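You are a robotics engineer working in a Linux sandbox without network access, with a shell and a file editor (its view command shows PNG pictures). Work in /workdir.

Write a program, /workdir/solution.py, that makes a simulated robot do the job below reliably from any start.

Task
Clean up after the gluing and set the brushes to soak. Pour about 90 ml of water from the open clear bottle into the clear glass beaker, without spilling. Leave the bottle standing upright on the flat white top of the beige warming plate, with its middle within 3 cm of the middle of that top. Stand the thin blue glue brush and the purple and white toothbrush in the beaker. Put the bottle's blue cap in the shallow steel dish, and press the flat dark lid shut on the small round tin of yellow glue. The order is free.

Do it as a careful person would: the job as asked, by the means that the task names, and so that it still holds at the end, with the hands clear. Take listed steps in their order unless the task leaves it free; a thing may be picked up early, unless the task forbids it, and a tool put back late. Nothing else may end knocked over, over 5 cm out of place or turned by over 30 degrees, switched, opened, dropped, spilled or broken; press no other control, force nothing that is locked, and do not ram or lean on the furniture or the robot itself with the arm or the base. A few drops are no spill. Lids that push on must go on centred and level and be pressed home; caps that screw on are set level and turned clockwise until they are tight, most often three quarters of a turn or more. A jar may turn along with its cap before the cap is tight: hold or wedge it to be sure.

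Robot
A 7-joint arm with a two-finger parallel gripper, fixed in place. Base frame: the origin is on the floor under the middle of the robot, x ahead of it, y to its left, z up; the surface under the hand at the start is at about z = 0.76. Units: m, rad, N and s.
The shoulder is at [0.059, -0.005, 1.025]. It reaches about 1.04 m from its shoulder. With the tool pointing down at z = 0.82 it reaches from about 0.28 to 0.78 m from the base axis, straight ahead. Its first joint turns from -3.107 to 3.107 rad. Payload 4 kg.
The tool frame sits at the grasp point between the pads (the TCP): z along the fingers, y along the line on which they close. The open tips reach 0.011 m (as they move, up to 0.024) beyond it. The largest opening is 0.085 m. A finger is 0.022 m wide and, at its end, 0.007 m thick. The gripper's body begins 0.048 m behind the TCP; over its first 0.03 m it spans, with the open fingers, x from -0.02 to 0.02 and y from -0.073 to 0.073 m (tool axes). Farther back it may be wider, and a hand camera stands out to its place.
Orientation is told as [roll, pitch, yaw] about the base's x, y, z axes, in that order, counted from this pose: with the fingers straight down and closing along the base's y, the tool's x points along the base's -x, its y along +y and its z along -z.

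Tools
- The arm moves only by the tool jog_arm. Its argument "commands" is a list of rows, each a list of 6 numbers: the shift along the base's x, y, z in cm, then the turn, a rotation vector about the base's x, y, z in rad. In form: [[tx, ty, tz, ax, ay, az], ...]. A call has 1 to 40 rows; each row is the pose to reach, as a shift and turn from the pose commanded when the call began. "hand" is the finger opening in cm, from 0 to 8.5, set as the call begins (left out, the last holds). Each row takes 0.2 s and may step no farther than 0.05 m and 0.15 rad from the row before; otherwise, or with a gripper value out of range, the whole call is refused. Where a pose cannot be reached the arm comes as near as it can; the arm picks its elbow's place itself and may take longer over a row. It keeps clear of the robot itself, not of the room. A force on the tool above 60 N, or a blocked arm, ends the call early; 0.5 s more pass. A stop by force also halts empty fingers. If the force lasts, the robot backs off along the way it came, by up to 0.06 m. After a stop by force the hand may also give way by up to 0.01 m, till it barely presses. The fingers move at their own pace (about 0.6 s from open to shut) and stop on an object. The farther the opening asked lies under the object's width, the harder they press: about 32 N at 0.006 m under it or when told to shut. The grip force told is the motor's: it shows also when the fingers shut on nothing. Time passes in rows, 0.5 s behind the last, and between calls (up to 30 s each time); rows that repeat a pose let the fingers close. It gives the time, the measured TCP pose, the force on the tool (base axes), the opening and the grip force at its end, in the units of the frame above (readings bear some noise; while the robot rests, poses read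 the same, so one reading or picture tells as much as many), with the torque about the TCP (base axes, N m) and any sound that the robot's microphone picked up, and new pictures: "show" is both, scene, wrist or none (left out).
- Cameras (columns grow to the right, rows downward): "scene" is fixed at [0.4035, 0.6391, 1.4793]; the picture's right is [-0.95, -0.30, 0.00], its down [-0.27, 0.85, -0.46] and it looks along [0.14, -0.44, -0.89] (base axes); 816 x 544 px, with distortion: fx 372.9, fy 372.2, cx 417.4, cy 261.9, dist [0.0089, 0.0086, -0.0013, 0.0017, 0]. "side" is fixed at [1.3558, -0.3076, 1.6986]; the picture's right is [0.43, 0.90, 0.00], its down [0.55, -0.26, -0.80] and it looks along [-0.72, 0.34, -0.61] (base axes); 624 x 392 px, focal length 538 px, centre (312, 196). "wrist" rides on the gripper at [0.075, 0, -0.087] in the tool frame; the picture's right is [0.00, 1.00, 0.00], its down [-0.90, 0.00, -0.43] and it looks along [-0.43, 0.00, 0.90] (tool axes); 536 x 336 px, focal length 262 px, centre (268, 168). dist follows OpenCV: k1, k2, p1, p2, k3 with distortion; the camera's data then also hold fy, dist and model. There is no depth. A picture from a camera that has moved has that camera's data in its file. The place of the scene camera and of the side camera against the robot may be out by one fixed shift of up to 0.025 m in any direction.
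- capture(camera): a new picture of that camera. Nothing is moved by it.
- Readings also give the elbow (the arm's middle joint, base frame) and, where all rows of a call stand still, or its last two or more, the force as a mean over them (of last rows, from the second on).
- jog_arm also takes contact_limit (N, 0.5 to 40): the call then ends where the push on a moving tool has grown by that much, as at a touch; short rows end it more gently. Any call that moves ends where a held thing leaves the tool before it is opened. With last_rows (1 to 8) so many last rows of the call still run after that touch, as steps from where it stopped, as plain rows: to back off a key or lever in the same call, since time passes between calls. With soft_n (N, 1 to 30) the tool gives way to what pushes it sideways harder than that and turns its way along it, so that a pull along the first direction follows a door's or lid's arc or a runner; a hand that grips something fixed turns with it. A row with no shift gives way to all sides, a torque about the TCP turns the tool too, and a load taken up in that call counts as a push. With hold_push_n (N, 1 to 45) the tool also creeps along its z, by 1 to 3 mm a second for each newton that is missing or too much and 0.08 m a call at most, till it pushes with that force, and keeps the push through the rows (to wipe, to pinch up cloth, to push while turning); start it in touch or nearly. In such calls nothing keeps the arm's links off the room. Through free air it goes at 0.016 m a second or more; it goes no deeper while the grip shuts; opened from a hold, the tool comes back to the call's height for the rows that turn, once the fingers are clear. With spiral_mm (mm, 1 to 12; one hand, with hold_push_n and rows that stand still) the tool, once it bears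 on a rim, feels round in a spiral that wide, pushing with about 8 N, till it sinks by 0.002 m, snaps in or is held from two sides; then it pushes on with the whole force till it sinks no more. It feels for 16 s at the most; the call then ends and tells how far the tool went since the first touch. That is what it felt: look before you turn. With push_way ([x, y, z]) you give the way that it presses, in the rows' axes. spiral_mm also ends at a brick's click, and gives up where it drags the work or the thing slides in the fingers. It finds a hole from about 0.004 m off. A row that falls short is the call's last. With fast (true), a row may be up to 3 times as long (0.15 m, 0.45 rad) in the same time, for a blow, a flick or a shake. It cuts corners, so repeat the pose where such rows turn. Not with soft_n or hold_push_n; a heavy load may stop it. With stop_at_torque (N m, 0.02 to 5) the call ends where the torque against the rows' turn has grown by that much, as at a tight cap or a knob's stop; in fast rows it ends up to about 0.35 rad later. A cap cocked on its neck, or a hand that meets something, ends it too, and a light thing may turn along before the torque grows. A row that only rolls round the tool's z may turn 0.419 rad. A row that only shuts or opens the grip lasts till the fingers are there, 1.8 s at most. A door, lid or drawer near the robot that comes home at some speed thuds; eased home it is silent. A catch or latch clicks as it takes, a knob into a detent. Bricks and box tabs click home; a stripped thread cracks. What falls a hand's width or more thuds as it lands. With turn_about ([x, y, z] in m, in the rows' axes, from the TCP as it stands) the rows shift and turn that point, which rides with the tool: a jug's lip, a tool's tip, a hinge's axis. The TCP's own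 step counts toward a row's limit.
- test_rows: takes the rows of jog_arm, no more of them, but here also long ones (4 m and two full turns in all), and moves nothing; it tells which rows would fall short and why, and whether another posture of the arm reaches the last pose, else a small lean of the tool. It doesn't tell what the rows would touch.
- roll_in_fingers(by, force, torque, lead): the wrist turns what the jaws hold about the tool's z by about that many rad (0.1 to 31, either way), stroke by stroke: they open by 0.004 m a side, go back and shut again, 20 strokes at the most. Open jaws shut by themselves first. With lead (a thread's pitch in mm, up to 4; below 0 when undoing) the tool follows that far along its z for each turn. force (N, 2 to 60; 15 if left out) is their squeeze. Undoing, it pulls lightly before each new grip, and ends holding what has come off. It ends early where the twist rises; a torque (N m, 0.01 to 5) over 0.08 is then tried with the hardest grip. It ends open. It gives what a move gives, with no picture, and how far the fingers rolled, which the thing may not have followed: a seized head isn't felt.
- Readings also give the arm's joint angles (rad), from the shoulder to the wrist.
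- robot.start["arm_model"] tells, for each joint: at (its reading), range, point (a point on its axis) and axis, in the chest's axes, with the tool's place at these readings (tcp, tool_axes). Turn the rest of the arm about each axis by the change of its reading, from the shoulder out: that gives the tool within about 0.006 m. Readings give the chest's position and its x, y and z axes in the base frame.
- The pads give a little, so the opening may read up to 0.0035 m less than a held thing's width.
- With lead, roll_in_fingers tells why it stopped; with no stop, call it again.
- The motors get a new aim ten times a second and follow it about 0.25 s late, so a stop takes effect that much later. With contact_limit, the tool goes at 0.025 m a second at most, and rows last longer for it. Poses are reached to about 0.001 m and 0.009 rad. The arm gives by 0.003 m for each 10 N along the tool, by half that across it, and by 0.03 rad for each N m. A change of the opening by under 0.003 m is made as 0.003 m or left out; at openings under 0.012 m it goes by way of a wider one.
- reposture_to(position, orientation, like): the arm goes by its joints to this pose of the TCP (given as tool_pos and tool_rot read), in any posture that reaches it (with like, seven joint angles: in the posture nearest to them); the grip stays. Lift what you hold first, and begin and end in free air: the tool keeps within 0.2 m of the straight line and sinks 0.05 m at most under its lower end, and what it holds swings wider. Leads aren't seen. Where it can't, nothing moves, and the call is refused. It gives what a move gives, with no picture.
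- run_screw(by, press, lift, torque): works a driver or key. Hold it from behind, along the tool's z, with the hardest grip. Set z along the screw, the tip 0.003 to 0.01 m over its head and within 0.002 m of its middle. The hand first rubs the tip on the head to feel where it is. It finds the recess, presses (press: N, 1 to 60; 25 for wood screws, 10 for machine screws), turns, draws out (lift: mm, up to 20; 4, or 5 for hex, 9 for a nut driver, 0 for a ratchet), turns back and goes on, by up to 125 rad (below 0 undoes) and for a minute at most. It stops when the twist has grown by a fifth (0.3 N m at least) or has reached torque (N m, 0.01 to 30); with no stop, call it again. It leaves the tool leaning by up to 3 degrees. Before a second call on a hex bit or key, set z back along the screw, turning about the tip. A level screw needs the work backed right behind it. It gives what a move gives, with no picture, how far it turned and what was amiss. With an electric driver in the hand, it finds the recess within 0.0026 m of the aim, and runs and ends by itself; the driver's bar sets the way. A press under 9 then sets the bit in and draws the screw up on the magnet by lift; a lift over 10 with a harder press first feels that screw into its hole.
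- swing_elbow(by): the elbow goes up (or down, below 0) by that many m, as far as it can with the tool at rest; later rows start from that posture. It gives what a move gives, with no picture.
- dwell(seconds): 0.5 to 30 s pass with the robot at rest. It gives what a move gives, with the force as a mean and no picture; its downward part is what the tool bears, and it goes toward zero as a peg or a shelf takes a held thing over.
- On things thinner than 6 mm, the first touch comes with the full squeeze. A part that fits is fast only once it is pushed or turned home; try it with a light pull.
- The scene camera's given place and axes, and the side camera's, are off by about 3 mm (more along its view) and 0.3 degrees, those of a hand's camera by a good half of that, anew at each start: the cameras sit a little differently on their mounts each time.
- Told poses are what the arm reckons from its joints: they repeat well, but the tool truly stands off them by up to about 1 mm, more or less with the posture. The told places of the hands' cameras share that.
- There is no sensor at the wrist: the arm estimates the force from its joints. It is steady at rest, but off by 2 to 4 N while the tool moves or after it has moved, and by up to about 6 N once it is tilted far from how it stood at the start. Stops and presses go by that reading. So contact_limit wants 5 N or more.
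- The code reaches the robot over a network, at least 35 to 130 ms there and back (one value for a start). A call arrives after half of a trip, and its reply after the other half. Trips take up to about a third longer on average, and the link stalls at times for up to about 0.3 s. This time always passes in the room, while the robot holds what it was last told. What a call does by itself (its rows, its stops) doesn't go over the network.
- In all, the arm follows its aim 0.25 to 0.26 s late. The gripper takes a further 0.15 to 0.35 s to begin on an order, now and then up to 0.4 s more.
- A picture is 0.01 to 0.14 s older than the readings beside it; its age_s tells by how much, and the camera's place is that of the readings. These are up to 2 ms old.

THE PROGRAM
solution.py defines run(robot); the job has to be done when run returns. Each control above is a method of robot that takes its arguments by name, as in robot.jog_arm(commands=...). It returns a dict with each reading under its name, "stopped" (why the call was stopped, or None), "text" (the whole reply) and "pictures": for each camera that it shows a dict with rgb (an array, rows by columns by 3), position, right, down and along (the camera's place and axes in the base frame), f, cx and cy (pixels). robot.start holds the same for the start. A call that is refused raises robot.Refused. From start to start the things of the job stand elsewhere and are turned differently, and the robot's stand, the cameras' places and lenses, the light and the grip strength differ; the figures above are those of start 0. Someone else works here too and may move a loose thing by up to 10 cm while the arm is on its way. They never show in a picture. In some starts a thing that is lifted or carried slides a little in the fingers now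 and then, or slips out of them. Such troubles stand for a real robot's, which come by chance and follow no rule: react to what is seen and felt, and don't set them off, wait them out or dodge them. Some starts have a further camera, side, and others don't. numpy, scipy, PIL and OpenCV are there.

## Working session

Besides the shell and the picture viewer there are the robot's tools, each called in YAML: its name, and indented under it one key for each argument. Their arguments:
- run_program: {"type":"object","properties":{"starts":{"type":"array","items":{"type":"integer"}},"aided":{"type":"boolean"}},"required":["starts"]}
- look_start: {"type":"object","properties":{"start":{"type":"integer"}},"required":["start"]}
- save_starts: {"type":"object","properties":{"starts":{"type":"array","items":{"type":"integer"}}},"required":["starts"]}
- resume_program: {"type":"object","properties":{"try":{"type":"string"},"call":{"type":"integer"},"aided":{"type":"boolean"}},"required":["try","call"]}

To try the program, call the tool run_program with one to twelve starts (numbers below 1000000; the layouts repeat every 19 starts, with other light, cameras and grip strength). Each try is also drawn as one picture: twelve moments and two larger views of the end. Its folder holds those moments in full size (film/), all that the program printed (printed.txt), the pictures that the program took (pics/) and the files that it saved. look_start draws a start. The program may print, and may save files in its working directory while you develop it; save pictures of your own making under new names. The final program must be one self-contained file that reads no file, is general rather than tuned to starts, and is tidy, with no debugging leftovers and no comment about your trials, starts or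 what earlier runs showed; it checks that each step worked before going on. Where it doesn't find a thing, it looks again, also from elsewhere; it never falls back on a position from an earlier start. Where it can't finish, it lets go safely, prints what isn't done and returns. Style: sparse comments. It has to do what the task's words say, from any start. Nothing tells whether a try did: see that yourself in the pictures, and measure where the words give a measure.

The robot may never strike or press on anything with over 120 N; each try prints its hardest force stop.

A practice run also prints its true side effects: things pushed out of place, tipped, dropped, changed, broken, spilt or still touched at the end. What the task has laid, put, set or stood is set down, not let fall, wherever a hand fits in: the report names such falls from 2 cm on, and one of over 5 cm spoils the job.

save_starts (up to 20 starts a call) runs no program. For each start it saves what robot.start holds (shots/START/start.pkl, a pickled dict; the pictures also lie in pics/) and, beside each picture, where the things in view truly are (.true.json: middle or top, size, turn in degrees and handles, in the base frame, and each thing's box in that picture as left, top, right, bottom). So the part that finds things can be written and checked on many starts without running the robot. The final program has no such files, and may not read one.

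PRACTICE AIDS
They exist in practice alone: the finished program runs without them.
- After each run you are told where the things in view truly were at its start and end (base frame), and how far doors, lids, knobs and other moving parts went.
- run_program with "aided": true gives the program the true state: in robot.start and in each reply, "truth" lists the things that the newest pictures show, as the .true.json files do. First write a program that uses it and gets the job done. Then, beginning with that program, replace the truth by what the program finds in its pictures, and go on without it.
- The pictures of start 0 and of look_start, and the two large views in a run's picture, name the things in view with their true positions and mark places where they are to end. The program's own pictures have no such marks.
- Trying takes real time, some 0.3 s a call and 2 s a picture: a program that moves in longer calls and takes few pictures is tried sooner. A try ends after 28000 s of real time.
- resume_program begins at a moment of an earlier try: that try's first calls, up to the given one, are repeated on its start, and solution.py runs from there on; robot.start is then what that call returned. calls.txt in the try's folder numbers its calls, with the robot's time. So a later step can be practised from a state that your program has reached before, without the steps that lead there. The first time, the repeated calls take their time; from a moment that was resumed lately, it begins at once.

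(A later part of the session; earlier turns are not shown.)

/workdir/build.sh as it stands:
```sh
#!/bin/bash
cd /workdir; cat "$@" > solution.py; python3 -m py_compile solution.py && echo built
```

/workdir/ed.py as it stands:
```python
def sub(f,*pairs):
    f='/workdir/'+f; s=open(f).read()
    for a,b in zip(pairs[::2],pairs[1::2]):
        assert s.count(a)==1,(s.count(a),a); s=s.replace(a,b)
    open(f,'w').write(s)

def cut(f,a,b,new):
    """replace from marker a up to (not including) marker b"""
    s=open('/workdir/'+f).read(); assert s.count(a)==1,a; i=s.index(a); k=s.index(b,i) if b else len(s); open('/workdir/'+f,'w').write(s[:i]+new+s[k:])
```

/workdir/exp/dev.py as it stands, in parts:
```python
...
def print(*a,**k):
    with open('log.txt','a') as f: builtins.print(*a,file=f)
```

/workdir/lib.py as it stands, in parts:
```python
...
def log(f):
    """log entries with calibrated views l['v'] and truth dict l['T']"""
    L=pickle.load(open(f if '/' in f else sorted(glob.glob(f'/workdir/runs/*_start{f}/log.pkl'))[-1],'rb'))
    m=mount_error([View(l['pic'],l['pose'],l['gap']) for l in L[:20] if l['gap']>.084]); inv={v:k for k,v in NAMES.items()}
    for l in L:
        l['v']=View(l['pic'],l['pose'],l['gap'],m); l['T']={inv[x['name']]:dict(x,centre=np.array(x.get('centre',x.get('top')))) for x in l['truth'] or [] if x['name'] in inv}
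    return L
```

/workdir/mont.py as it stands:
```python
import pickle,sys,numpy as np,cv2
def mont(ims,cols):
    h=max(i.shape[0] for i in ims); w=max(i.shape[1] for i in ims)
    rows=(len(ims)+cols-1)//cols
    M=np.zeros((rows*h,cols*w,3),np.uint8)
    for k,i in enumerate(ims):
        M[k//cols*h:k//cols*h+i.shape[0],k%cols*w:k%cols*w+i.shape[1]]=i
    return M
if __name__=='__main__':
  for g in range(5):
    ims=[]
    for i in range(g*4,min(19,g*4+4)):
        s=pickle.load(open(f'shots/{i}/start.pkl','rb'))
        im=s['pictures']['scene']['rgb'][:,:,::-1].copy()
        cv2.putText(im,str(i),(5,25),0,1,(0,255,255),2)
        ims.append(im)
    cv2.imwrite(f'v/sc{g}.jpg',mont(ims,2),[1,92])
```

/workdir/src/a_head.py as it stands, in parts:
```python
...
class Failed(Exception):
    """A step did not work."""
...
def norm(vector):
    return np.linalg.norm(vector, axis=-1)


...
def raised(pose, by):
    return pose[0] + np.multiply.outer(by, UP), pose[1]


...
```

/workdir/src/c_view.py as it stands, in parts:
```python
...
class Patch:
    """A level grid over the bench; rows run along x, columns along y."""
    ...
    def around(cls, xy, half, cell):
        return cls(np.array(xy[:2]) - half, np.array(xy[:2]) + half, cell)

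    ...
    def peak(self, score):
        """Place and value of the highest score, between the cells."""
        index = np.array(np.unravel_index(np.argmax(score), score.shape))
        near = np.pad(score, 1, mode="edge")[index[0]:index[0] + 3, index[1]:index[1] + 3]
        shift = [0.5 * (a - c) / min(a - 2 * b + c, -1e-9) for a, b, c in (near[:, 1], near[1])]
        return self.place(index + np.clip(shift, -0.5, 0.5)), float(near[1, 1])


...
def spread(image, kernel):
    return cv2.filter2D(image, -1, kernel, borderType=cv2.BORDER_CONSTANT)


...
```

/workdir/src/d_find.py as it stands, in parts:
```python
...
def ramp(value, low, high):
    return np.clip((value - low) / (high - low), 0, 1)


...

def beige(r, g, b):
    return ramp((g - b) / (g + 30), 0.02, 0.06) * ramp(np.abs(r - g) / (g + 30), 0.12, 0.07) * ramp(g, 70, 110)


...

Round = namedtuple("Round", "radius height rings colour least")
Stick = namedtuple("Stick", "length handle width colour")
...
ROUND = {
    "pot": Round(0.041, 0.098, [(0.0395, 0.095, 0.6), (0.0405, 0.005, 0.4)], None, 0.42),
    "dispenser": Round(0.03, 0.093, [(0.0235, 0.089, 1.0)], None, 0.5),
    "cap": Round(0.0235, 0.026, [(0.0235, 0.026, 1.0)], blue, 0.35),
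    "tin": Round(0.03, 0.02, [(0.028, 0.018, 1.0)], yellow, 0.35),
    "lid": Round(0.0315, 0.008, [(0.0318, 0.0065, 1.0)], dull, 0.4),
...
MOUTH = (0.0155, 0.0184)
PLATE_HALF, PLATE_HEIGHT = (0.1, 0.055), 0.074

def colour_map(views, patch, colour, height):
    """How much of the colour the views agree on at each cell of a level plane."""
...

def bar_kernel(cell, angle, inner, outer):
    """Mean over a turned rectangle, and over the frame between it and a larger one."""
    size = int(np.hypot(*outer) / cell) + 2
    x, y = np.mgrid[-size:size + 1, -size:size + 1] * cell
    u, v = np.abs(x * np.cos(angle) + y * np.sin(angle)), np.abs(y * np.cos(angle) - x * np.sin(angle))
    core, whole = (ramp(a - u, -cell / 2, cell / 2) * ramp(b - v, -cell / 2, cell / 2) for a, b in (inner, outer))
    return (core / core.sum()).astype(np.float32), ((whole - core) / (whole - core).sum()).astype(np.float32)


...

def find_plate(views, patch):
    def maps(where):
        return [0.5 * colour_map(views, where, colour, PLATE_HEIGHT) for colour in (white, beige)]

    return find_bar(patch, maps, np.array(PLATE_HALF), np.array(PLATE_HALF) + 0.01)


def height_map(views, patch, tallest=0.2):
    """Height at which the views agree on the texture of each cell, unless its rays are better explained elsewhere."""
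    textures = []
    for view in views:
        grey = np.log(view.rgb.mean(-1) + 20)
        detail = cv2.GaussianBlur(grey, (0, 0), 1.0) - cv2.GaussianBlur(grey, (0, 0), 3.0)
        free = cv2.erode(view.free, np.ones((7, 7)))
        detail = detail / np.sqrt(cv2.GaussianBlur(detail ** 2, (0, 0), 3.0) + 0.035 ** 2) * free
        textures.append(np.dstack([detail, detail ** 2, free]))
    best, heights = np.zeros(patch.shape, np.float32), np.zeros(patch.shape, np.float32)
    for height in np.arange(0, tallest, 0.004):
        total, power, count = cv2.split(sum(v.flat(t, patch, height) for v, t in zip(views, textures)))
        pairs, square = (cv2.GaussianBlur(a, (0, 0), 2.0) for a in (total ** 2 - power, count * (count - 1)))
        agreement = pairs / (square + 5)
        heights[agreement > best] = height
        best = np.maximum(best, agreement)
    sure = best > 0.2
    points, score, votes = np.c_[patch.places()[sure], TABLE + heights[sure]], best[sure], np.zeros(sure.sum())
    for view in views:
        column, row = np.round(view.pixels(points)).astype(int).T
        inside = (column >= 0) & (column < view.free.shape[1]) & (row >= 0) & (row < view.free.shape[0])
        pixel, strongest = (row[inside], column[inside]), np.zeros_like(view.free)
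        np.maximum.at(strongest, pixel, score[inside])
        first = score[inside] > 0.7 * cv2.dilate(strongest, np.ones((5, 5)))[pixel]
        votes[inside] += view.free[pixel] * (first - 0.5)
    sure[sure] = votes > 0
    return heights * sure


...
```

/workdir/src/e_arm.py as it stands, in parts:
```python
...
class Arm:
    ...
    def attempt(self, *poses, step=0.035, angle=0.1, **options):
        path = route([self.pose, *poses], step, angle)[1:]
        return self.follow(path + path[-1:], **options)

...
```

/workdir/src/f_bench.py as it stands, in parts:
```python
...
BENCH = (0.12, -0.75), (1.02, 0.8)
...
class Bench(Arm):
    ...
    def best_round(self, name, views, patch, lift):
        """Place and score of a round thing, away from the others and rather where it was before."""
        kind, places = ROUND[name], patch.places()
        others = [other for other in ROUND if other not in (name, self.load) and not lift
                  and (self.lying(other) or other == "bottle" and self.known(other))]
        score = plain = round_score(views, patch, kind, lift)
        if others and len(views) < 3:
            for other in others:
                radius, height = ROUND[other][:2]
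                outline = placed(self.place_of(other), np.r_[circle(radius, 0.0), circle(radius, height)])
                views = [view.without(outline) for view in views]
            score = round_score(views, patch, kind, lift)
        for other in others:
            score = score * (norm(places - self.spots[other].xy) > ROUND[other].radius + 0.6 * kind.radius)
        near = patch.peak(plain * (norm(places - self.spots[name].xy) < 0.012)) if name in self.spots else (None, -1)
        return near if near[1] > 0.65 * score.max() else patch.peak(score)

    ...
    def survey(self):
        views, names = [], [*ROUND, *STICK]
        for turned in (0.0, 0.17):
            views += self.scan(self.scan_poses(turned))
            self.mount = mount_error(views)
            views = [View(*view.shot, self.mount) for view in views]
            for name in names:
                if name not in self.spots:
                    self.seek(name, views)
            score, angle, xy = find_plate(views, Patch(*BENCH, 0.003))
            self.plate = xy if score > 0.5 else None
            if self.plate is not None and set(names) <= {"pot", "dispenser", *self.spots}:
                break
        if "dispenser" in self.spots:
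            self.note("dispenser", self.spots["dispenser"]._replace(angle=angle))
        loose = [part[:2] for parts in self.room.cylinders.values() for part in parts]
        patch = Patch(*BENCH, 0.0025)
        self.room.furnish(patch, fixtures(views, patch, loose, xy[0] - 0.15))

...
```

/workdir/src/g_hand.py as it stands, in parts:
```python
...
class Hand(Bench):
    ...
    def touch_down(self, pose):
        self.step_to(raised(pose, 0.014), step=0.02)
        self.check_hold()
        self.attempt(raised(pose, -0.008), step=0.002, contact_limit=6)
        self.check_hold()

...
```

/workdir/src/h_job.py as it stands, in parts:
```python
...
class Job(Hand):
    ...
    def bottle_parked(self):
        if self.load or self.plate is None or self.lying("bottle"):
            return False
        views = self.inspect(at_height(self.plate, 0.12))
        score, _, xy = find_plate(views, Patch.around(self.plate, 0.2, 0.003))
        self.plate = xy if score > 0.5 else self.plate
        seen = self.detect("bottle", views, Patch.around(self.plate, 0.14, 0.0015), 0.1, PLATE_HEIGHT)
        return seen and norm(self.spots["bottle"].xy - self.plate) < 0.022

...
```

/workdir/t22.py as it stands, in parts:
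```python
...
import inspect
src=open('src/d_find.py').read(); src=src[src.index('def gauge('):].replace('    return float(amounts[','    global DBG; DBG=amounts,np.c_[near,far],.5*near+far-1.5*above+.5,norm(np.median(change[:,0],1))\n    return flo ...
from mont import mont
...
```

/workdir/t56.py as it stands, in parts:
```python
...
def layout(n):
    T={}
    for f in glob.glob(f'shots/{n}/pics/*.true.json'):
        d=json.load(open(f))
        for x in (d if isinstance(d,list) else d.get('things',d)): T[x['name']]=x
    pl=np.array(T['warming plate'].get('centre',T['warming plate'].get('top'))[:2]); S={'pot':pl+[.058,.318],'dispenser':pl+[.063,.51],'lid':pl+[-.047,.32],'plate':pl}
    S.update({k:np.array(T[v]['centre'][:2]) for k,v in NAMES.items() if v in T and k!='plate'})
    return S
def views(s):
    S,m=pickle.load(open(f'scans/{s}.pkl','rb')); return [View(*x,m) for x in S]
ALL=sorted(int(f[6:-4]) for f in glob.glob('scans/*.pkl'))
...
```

```bash
cd /workdir && PYTHONPATH=. python3 - <<'E'
from ed import *
cut('src/d_find.py','def beige(r, g, b):','Round = namedtuple','''def pale(r, g, b):
    return ramp(np.minimum(r, b), 90, 150)


''')
sub('src/d_find.py','''def bar_kernel(cell, angle, inner, outer):
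    """Mean over a turned rectangle, and over the frame between it and a larger one."""
    size = int(np.hypot(*outer) / cell) + 2
    x, y = np.mgrid[-size:size + 1, -size:size + 1] * cell
    u, v = np.abs(x * np.cos(angle) + y * np.sin(angle)), np.abs(y * np.cos(angle) - x * np.sin(angle))
''','''def turned_axes(cell, angle, half):
    size = int(np.hypot(*half) / cell) + 2
    x, y = np.mgrid[-size:size + 1, -size:size + 1] * cell
    return x * np.cos(angle) + y * np.sin(angle), y * np.cos(angle) - x * np.sin(angle)


def side_kernels(cell, angle, half, band):
    """For each side of a turned rectangle, the mean just inside it less the mean just outside."""
    u, v = turned_axes(cell, angle, half + band)
    for out, along, (a, b) in (u, v, half), (-u, v, half), (v, u, half[::-1]), (-v, u, half[::-1]):
        kernel = (a - out) * np.exp(-((a - out) / band) ** 2) * (np.abs(along) < b - band)
        yield np.float32(2 * kernel / np.abs(kernel).sum())


def bar_kernel(cell, angle, inner, outer):
    """Mean over a turned rectangle, and over the frame between it and a larger one."""
    u, v = np.abs(turned_axes(cell, angle, outer))
''',
'PLATE_HALF, PLATE_HEIGHT = (0.1, 0.055), 0.074','PLATE_HALF, PLATE_HEIGHT, PLATE_LEAST = np.array([0.1, 0.055]), 0.074, 0.3')
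cut('src/d_find.py','def find_plate(views, patch):','def height_map','''def find_plate(views, patch):
    """Score, bearing and middle of the pale rectangle that has a darker and warmer frame all round."""
    top, light, cold = (colour_map(views, patch, colour, PLATE_HEIGHT) for colour in
                        (pale, lambda r, g, b: np.log(b + 30), lambda r, g, b: np.log((b + 30) / (g + 30))))
    found = []
    for angle in np.arange(48) * np.pi / 48:
        sides = list(side_kernels(patch.cell, angle, PLATE_HALF, 0.006))
        darker = ramp(np.min([spread(light, side) for side in sides], 0), 0, 0.4)
        warmer = np.mean([ramp(spread(cold, side), 0, 0.04) for side in sides], 0)
        xy, score = patch.peak(darker * warmer * spread(top, bar_kernel(patch.cell, angle, PLATE_HALF, 2 * PLATE_HALF)[0]) ** 3)
        found.append((score, angle, xy))
    return max(found, key=lambda f: f[0])


''')
sub('src/d_find.py','PLATE_HALF, 2 * PLATE_HALF)','PLATE_HALF, PLATE_HALF + 0.01)')
sub('src/f_bench.py','xy if score > 0.5 else None','xy if score > PLATE_LEAST else None',
'''        for other in others:
            score = score * (norm(places - self.spots[other].xy) > ROUND[other].radius + 0.6 * kind.radius)
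''','''        if others:
            apart = np.min([norm(places - self.spots[other].xy) - ROUND[other].radius for other in others], 0)
            score = score * (apart > 0.6 * kind.radius) * np.interp(apart, [0.3, 0.5], [1.0, 0.7])
''','"""Place and score of a round thing, away from the others and rather where it was before."""','"""Place and score of a round thing: clear of the others but not far off, and rather where it was before."""')
sub('src/h_job.py','xy if score > 0.5 else self.plate','xy if score > PLATE_LEAST else self.plate')
sub('src/g_hand.py','''        self.attempt(raised(pose, -0.008), step=0.002, contact_limit=6)
''','''        if self.attempt(raised(pose, -0.012), step=0.002, contact_limit=6):
            raise Failed(f"there is nothing under the {self.load}")
''')
E
cat > t91.py <<'E'
from t56 import *
cv2.setNumThreads(1)
for s in ALL[int(sys.argv[1])::2]:
    V=views(s); T=layout(s%19); t=time.process_time(); sc,a,xy=find_plate(V,Patch(*BENCH,.003))
    print('scan',s,'%.3f %.3f %.4f %.1f'%(sc,a,norm(xy-T['plate']),time.process_time()-t),flush=True)
for f in sorted(glob.glob('runs/02[0-2]_start*/log.pkl')+glob.glob('runs/017_start*/log.pkl'))[int(sys.argv[1])::2]:
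    L=log(f); s=int(f.split('start')[1].split('/')[0]); T=layout(s%19); I=[i for i,l in enumerate(L) if 'bottle_parked' in l['tag']][:2]
    if I:
        sc,a,xy=find_plate([L[i]['v'] for i in I],Patch.around(T['plate'],.2,.003)); print('near',s,'%.3f %.3f %.4f'%(sc,a,norm(xy-T['plate'])),0,flush=True)
E
(python3 t91.py 0 > /tmp/p0 & python3 t91.py 1 > /tmp/p1; wait); for k in scan near; do cat /tmp/p0 /tmp/p1 | grep $k | sort -k3 -n | head -6; echo; cat /tmp/p0 /tmp/p1 | grep $k | sort -k5 -n | tail -3; echo; cat /tmp/p0 /tmp/p1 | grep $k | sort -k4 -n | sed -n '1p;$p'; echo; done
```

```text
scan 60011 0.462 1.505 0.0007 2.7
scan 70010 0.486 1.571 0.0018 3.4
scan 70003 0.557 1.505 0.0012 3.6
scan 121 0.645 1.505 0.0018 3.4
scan 60009 0.681 1.571 0.0037 2.8
scan 63013 0.687 1.505 0.0011 3.0

scan 119 0.893 1.571 0.0030 3.4
scan 62004 0.711 1.636 0.0036 3.7
scan 60009 0.681 1.571 0.0037 2.8

scan 116 0.832 1.505 0.0006 3.5
scan 70008 0.907 1.636 0.0007 3.4

near 61006 0.340 1.571 0.0011 0
near 50000 0.407 1.571 0.0029 0
near 62001 0.426 1.571 0.0009 0
near 61002 0.428 1.571 0.0009 0
near 63006 0.434 1.571 0.0005 0
near 62003 0.449 1.571 0.0004 0

near 61000 0.654 1.571 0.0026 0
near 50000 0.407 1.571 0.0029 0
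near 60009 0.544 1.571 0.0032 0

near 50002 0.621 1.505 0.0012 0
near 63005 0.612 1.636 0.0016 0
```

```bash
cd /workdir && cat > t92.py <<'E'
from t56 import *
R={}
for l in open('/tmp/q0').readlines()+open('/tmp/q1').readlines():
    s,lay,d=l.split(' ',2); R[int(s)]=eval(d)
X=[]
for s in ALL:
    V=views(s); T=layout(s%19); P=Patch.around(T['plate'],.04,.004)
    c=np.array([colour_map(V,P,lambda *x:x[i],PLATE_HEIGHT).mean() for i in range(3)])
    X.append([s,c[1],np.log(c[0]/c[1]),np.log(c[2]/c[1]),*[R[s][k][0] for k in ('toothbrush','glue brush','cap','tin','lid')]])
X=np.array(X); np.set_printoptions(suppress=True,precision=3,linewidth=150)
print(np.percentile(X[:,1:],[0,2,10,50,90,98,100],0)); print(np.corrcoef(X[:,1:].T)[:3])
print(X[np.argsort(X[:,4])[:6]]); print(X[np.argsort(X[:,2])[[0,1,2,-3,-2,-1]]])
E
python3 t92.py; grep -h find_standing runs/02[0-2]*/log.txt | awk '{print $3}' | sort -n | head -20 | tr '\n' ' '
```

```text
[[196.114  -0.079  -0.039   0.41    0.5     0.78    0.81    0.77 ]
 [202.676  -0.05   -0.037   0.466   0.52    0.79    0.82    0.788]
 [212.939  -0.031  -0.007   0.49    0.57    0.84    0.84    0.83 ]
 [228.607  -0.012   0.005   0.56    0.65    0.86    0.87    0.86 ]
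 [241.577   0.006   0.018   0.62    0.73    0.89    0.89    0.88 ]
 [249.      0.013   0.026   0.66    0.762   0.9     0.89    0.89 ]
 [254.063   0.028   0.046   0.66    0.78    0.9     0.9     0.9  ]]
[[ 1.    -0.079  0.074 -0.095 -0.253  0.273  0.106  0.054]
 [-0.079  1.    -0.655  0.437  0.143 -0.045 -0.028  0.095]
 [ 0.074 -0.655  1.    -0.247 -0.135 -0.079 -0.028 -0.071]]
[[70010.      238.222    -0.079     0.026     0.41      0.5       0.89      0.89      0.86 ]
 [60000.      226.076    -0.031     0.01      0.45      0.58      0.85      0.87      0.85 ]
 [  123.      224.858    -0.024     0.026     0.47      0.71      0.9       0.9       0.88 ]
 [  131.      229.732    -0.047     0.021     0.48      0.61      0.86      0.87      0.88 ]
 [62009.      206.407    -0.013    -0.013     0.48      0.59      0.88      0.87      0.85 ]
 [50009.      224.762    -0.013     0.006     0.49      0.6       0.87      0.85      0.79 ]]
[[70010.      238.222    -0.079     0.026     0.41      0.5       0.89      0.89      0.86 ]
 [50011.      219.54     -0.065     0.014     0.54      0.64      0.84      0.86      0.82 ]
 [  131.      229.732    -0.047     0.021     0.48      0.61      0.86      0.87      0.88 ]
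 [60009.      243.12      0.013    -0.039     0.59      0.57      0.89      0.89      0.86 ]
 [63000.      235.013     0.014    -0.011     0.58      0.68      0.85      0.84      0.87 ]
 [50001.      204.955     0.028    -0.024     0.54      0.66      0.87      0.87      0.86 ]]
0.0 0.0 0.0 0.0 0.0 0.0 0.0 0.0 0.0 0.0 0.0 0.0 0.0 0.0 0.0 0.0 0.0 0.0 0.0 0.0 
```

```bash
cd /workdir && grep -h find_standing runs/02[0-2]*/log.txt runs/017*/log.txt | awk '{print $3}' | sort -n | awk '$1>0.02' | uniq -c | awk '{printf "%s×%s ",$2,$1}'; echo; cat t76.py t63.py | head -70; cat exp/r_close.py
```

```text
0.74×1 0.83×2 0.85×3 0.86×1 0.87×1 0.88×5 0.9×5 0.91×14 0.92×5 0.93×7 0.94×14 0.95×10 0.96×33 0.97×31 0.98×39 0.99×26 1.0×2 
"""t76.py RUN: true ml from the close-ups against the gauge; strips of each round"""
from lib import *
from mont import mont
D=pickle.load(open(f'pour{sys.argv[1]}.pkl','rb'))
def vw(p): return View(p['pic'],p['pose'],p['gap'],p['mount'])
def unroll(v,xy,ml,side=0,half=1.0,n=100,r=BORE):
    a=bearing(at_height(xy,0.)-v.position)+side+np.linspace(-half,half,n)
    return v.at(v.rgb,at_height(xy,.002+ml*1e-6/(np.pi*BORE**2))[:,None]+r*heading(a))
ml=np.arange(118,64.9,-.5); ims=[]
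for s,d in D.items():
    est=[]
    for c in d['close']:
        v=vw(c); xy=(c['T'] if c['T'] is not None else c['spots']['beaker'][0])[:2]
        for side in 0,np.pi:
            g=np.log(unroll(v,xy,ml,side,1.1 if side==0 else .9,90).mean(-1)+10)
            e=np.median(np.abs(ndimage.gaussian_filter1d(g,2.5,0,order=1)),1) if side==0 else np.median(-ndimage.gaussian_filter1d(g,2.5,0,order=2),1)
            est.append(float(ml[6:-6][np.argmax(e[6:-6])]))
    b=vw(d['before']); print(s,'gauge',[g for _,g in d['after']],'now',[gauge(b,vw(a),a['spots']['beaker'][0],0) for a,_ in d['after']],'true %.1f'%np.median(est),est)
    row=[]; m=np.arange(125,24.9,-.5)
    for a,g in d['after'][-2:]:
        v=vw(a); xy=a['spots']['beaker'][0]; xy=beaker_middle([b,v],xy,bearing(at_height(xy,0.)-v.position)); u=[unroll(x,xy,m,0,1.0,70,BEAKER_WALL) for x in (b,v)]
        im=np.uint8(np.clip(np.hstack([u[1][...,::-1]*1.4,np.repeat(norm(u[1]-u[0])[...,None]*4,3,-1)]),0,255)).copy(); y=int((125-g)*2); im[y:y+1,65:78]=(0,0,255); row.append(im)
    im=np.hstack([np.uint8(np.clip(u[0][...,::-1]*1.4,0,255))]+row); im=np.pad(im,((0,5),(0,355-im.shape[1]),(0,0))); cv2.putText(im,s[9:],(3,14),0,.5,(0,255,255),1); ims.append(im)
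cv2.imwrite('v/s.jpg',mont(ims,4),[1,93])
"""collect close-ups, gauge pairs and flow pairs of runs 017/020 -> pour.pkl"""
from lib import *
import re
out={}
for f in sorted(glob.glob(f'runs/{sys.argv[1]}_start*/log.pkl')):
    s=f.split('/')[1]
    try: L=log(f)
    except Exception as e: print(s,e); continue
    txt=open(f[:-3]+'txt').read()
    def pack(l): return dict(pic=dict(l['pic'],rgb=np.uint8(l['pic']['rgb'])),pose=l['pose'],gap=l['gap'],mount=(l['v'].position-l['pic']['position'])@l['pose'][1],held=l['held'],spots=l['spots'],T=l['T'].get('beaker',{}).get('centre'),TB=l['T'].get('bottle'),tag=l['tag'],t=l['t'])
    g=[(int(i),float(v)) for i,v in re.findall(r'gauge (\d+) (\S+)',txt)]
    if not g: continue
    st=[(int(i),float(v)) for i,v in re.findall(r'stirring (\d+) (\S+)',txt)]
    b=max(i for i in range(g[0][0]) if L[i]['tag'].startswith('confirm') and L[i]['load']=='bottle')
    out[s]=dict(close=[pack(l) for l in L if 'closeup' in l['tag']],before=pack(L[b]),after=[(pack(L[i]),v) for i,v in g],flow=[(pack(L[i-1]),pack(L[i]),v) for i,v in st],txt=txt,first=[pack(l) for l in L if l['tag'].startswith('watch/pour_some')])
    print(s,len(out[s]['close']),g,len(st),flush=True)
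pickle.dump(out,open(f'pour{sys.argv[1]}.pkl','wb'))
class Dev2(Job):
    def park_bottle(self):
        super().park_bottle()
        xy=self.spots['beaker'].xy
        head,dep,dist=grid(HEADS,[.3,.4,.5],[.19,.22])
        pose=sighting(hand_frame(head+np.pi,-(np.pi/2-dep-CAMERA_TILT)),at_height(xy,.03),dist[:,None])
        legs=[Leg(self.overhead(pose),hand_balls(OPEN)),Leg(pose,hand_balls(OPEN))]; cost=1.0*dep
        for k in range(2):
            try: i,(_,p)=self.set_out(legs,cost)
            except NoWay: return
            self.step_to(p); self.closeup(); self.retreat(); cost=cost+np.maximum(1.2-np.abs(wrap(head-head[i])),0)
    def closeup(self): self.look()
Job=Dev2
```

```bash
cd /workdir && ./build.sh src/[a-z]_*.py && python3 unused.py; awk 'length>135' solution.py | wc -l; cp solution.py bak/solution_026.py; cp -r src bak/src_026
```

```text
built
unused local yellow {'r'}
unused local pale {'g'}
unused def run
1781 lines; longest 132
0
```

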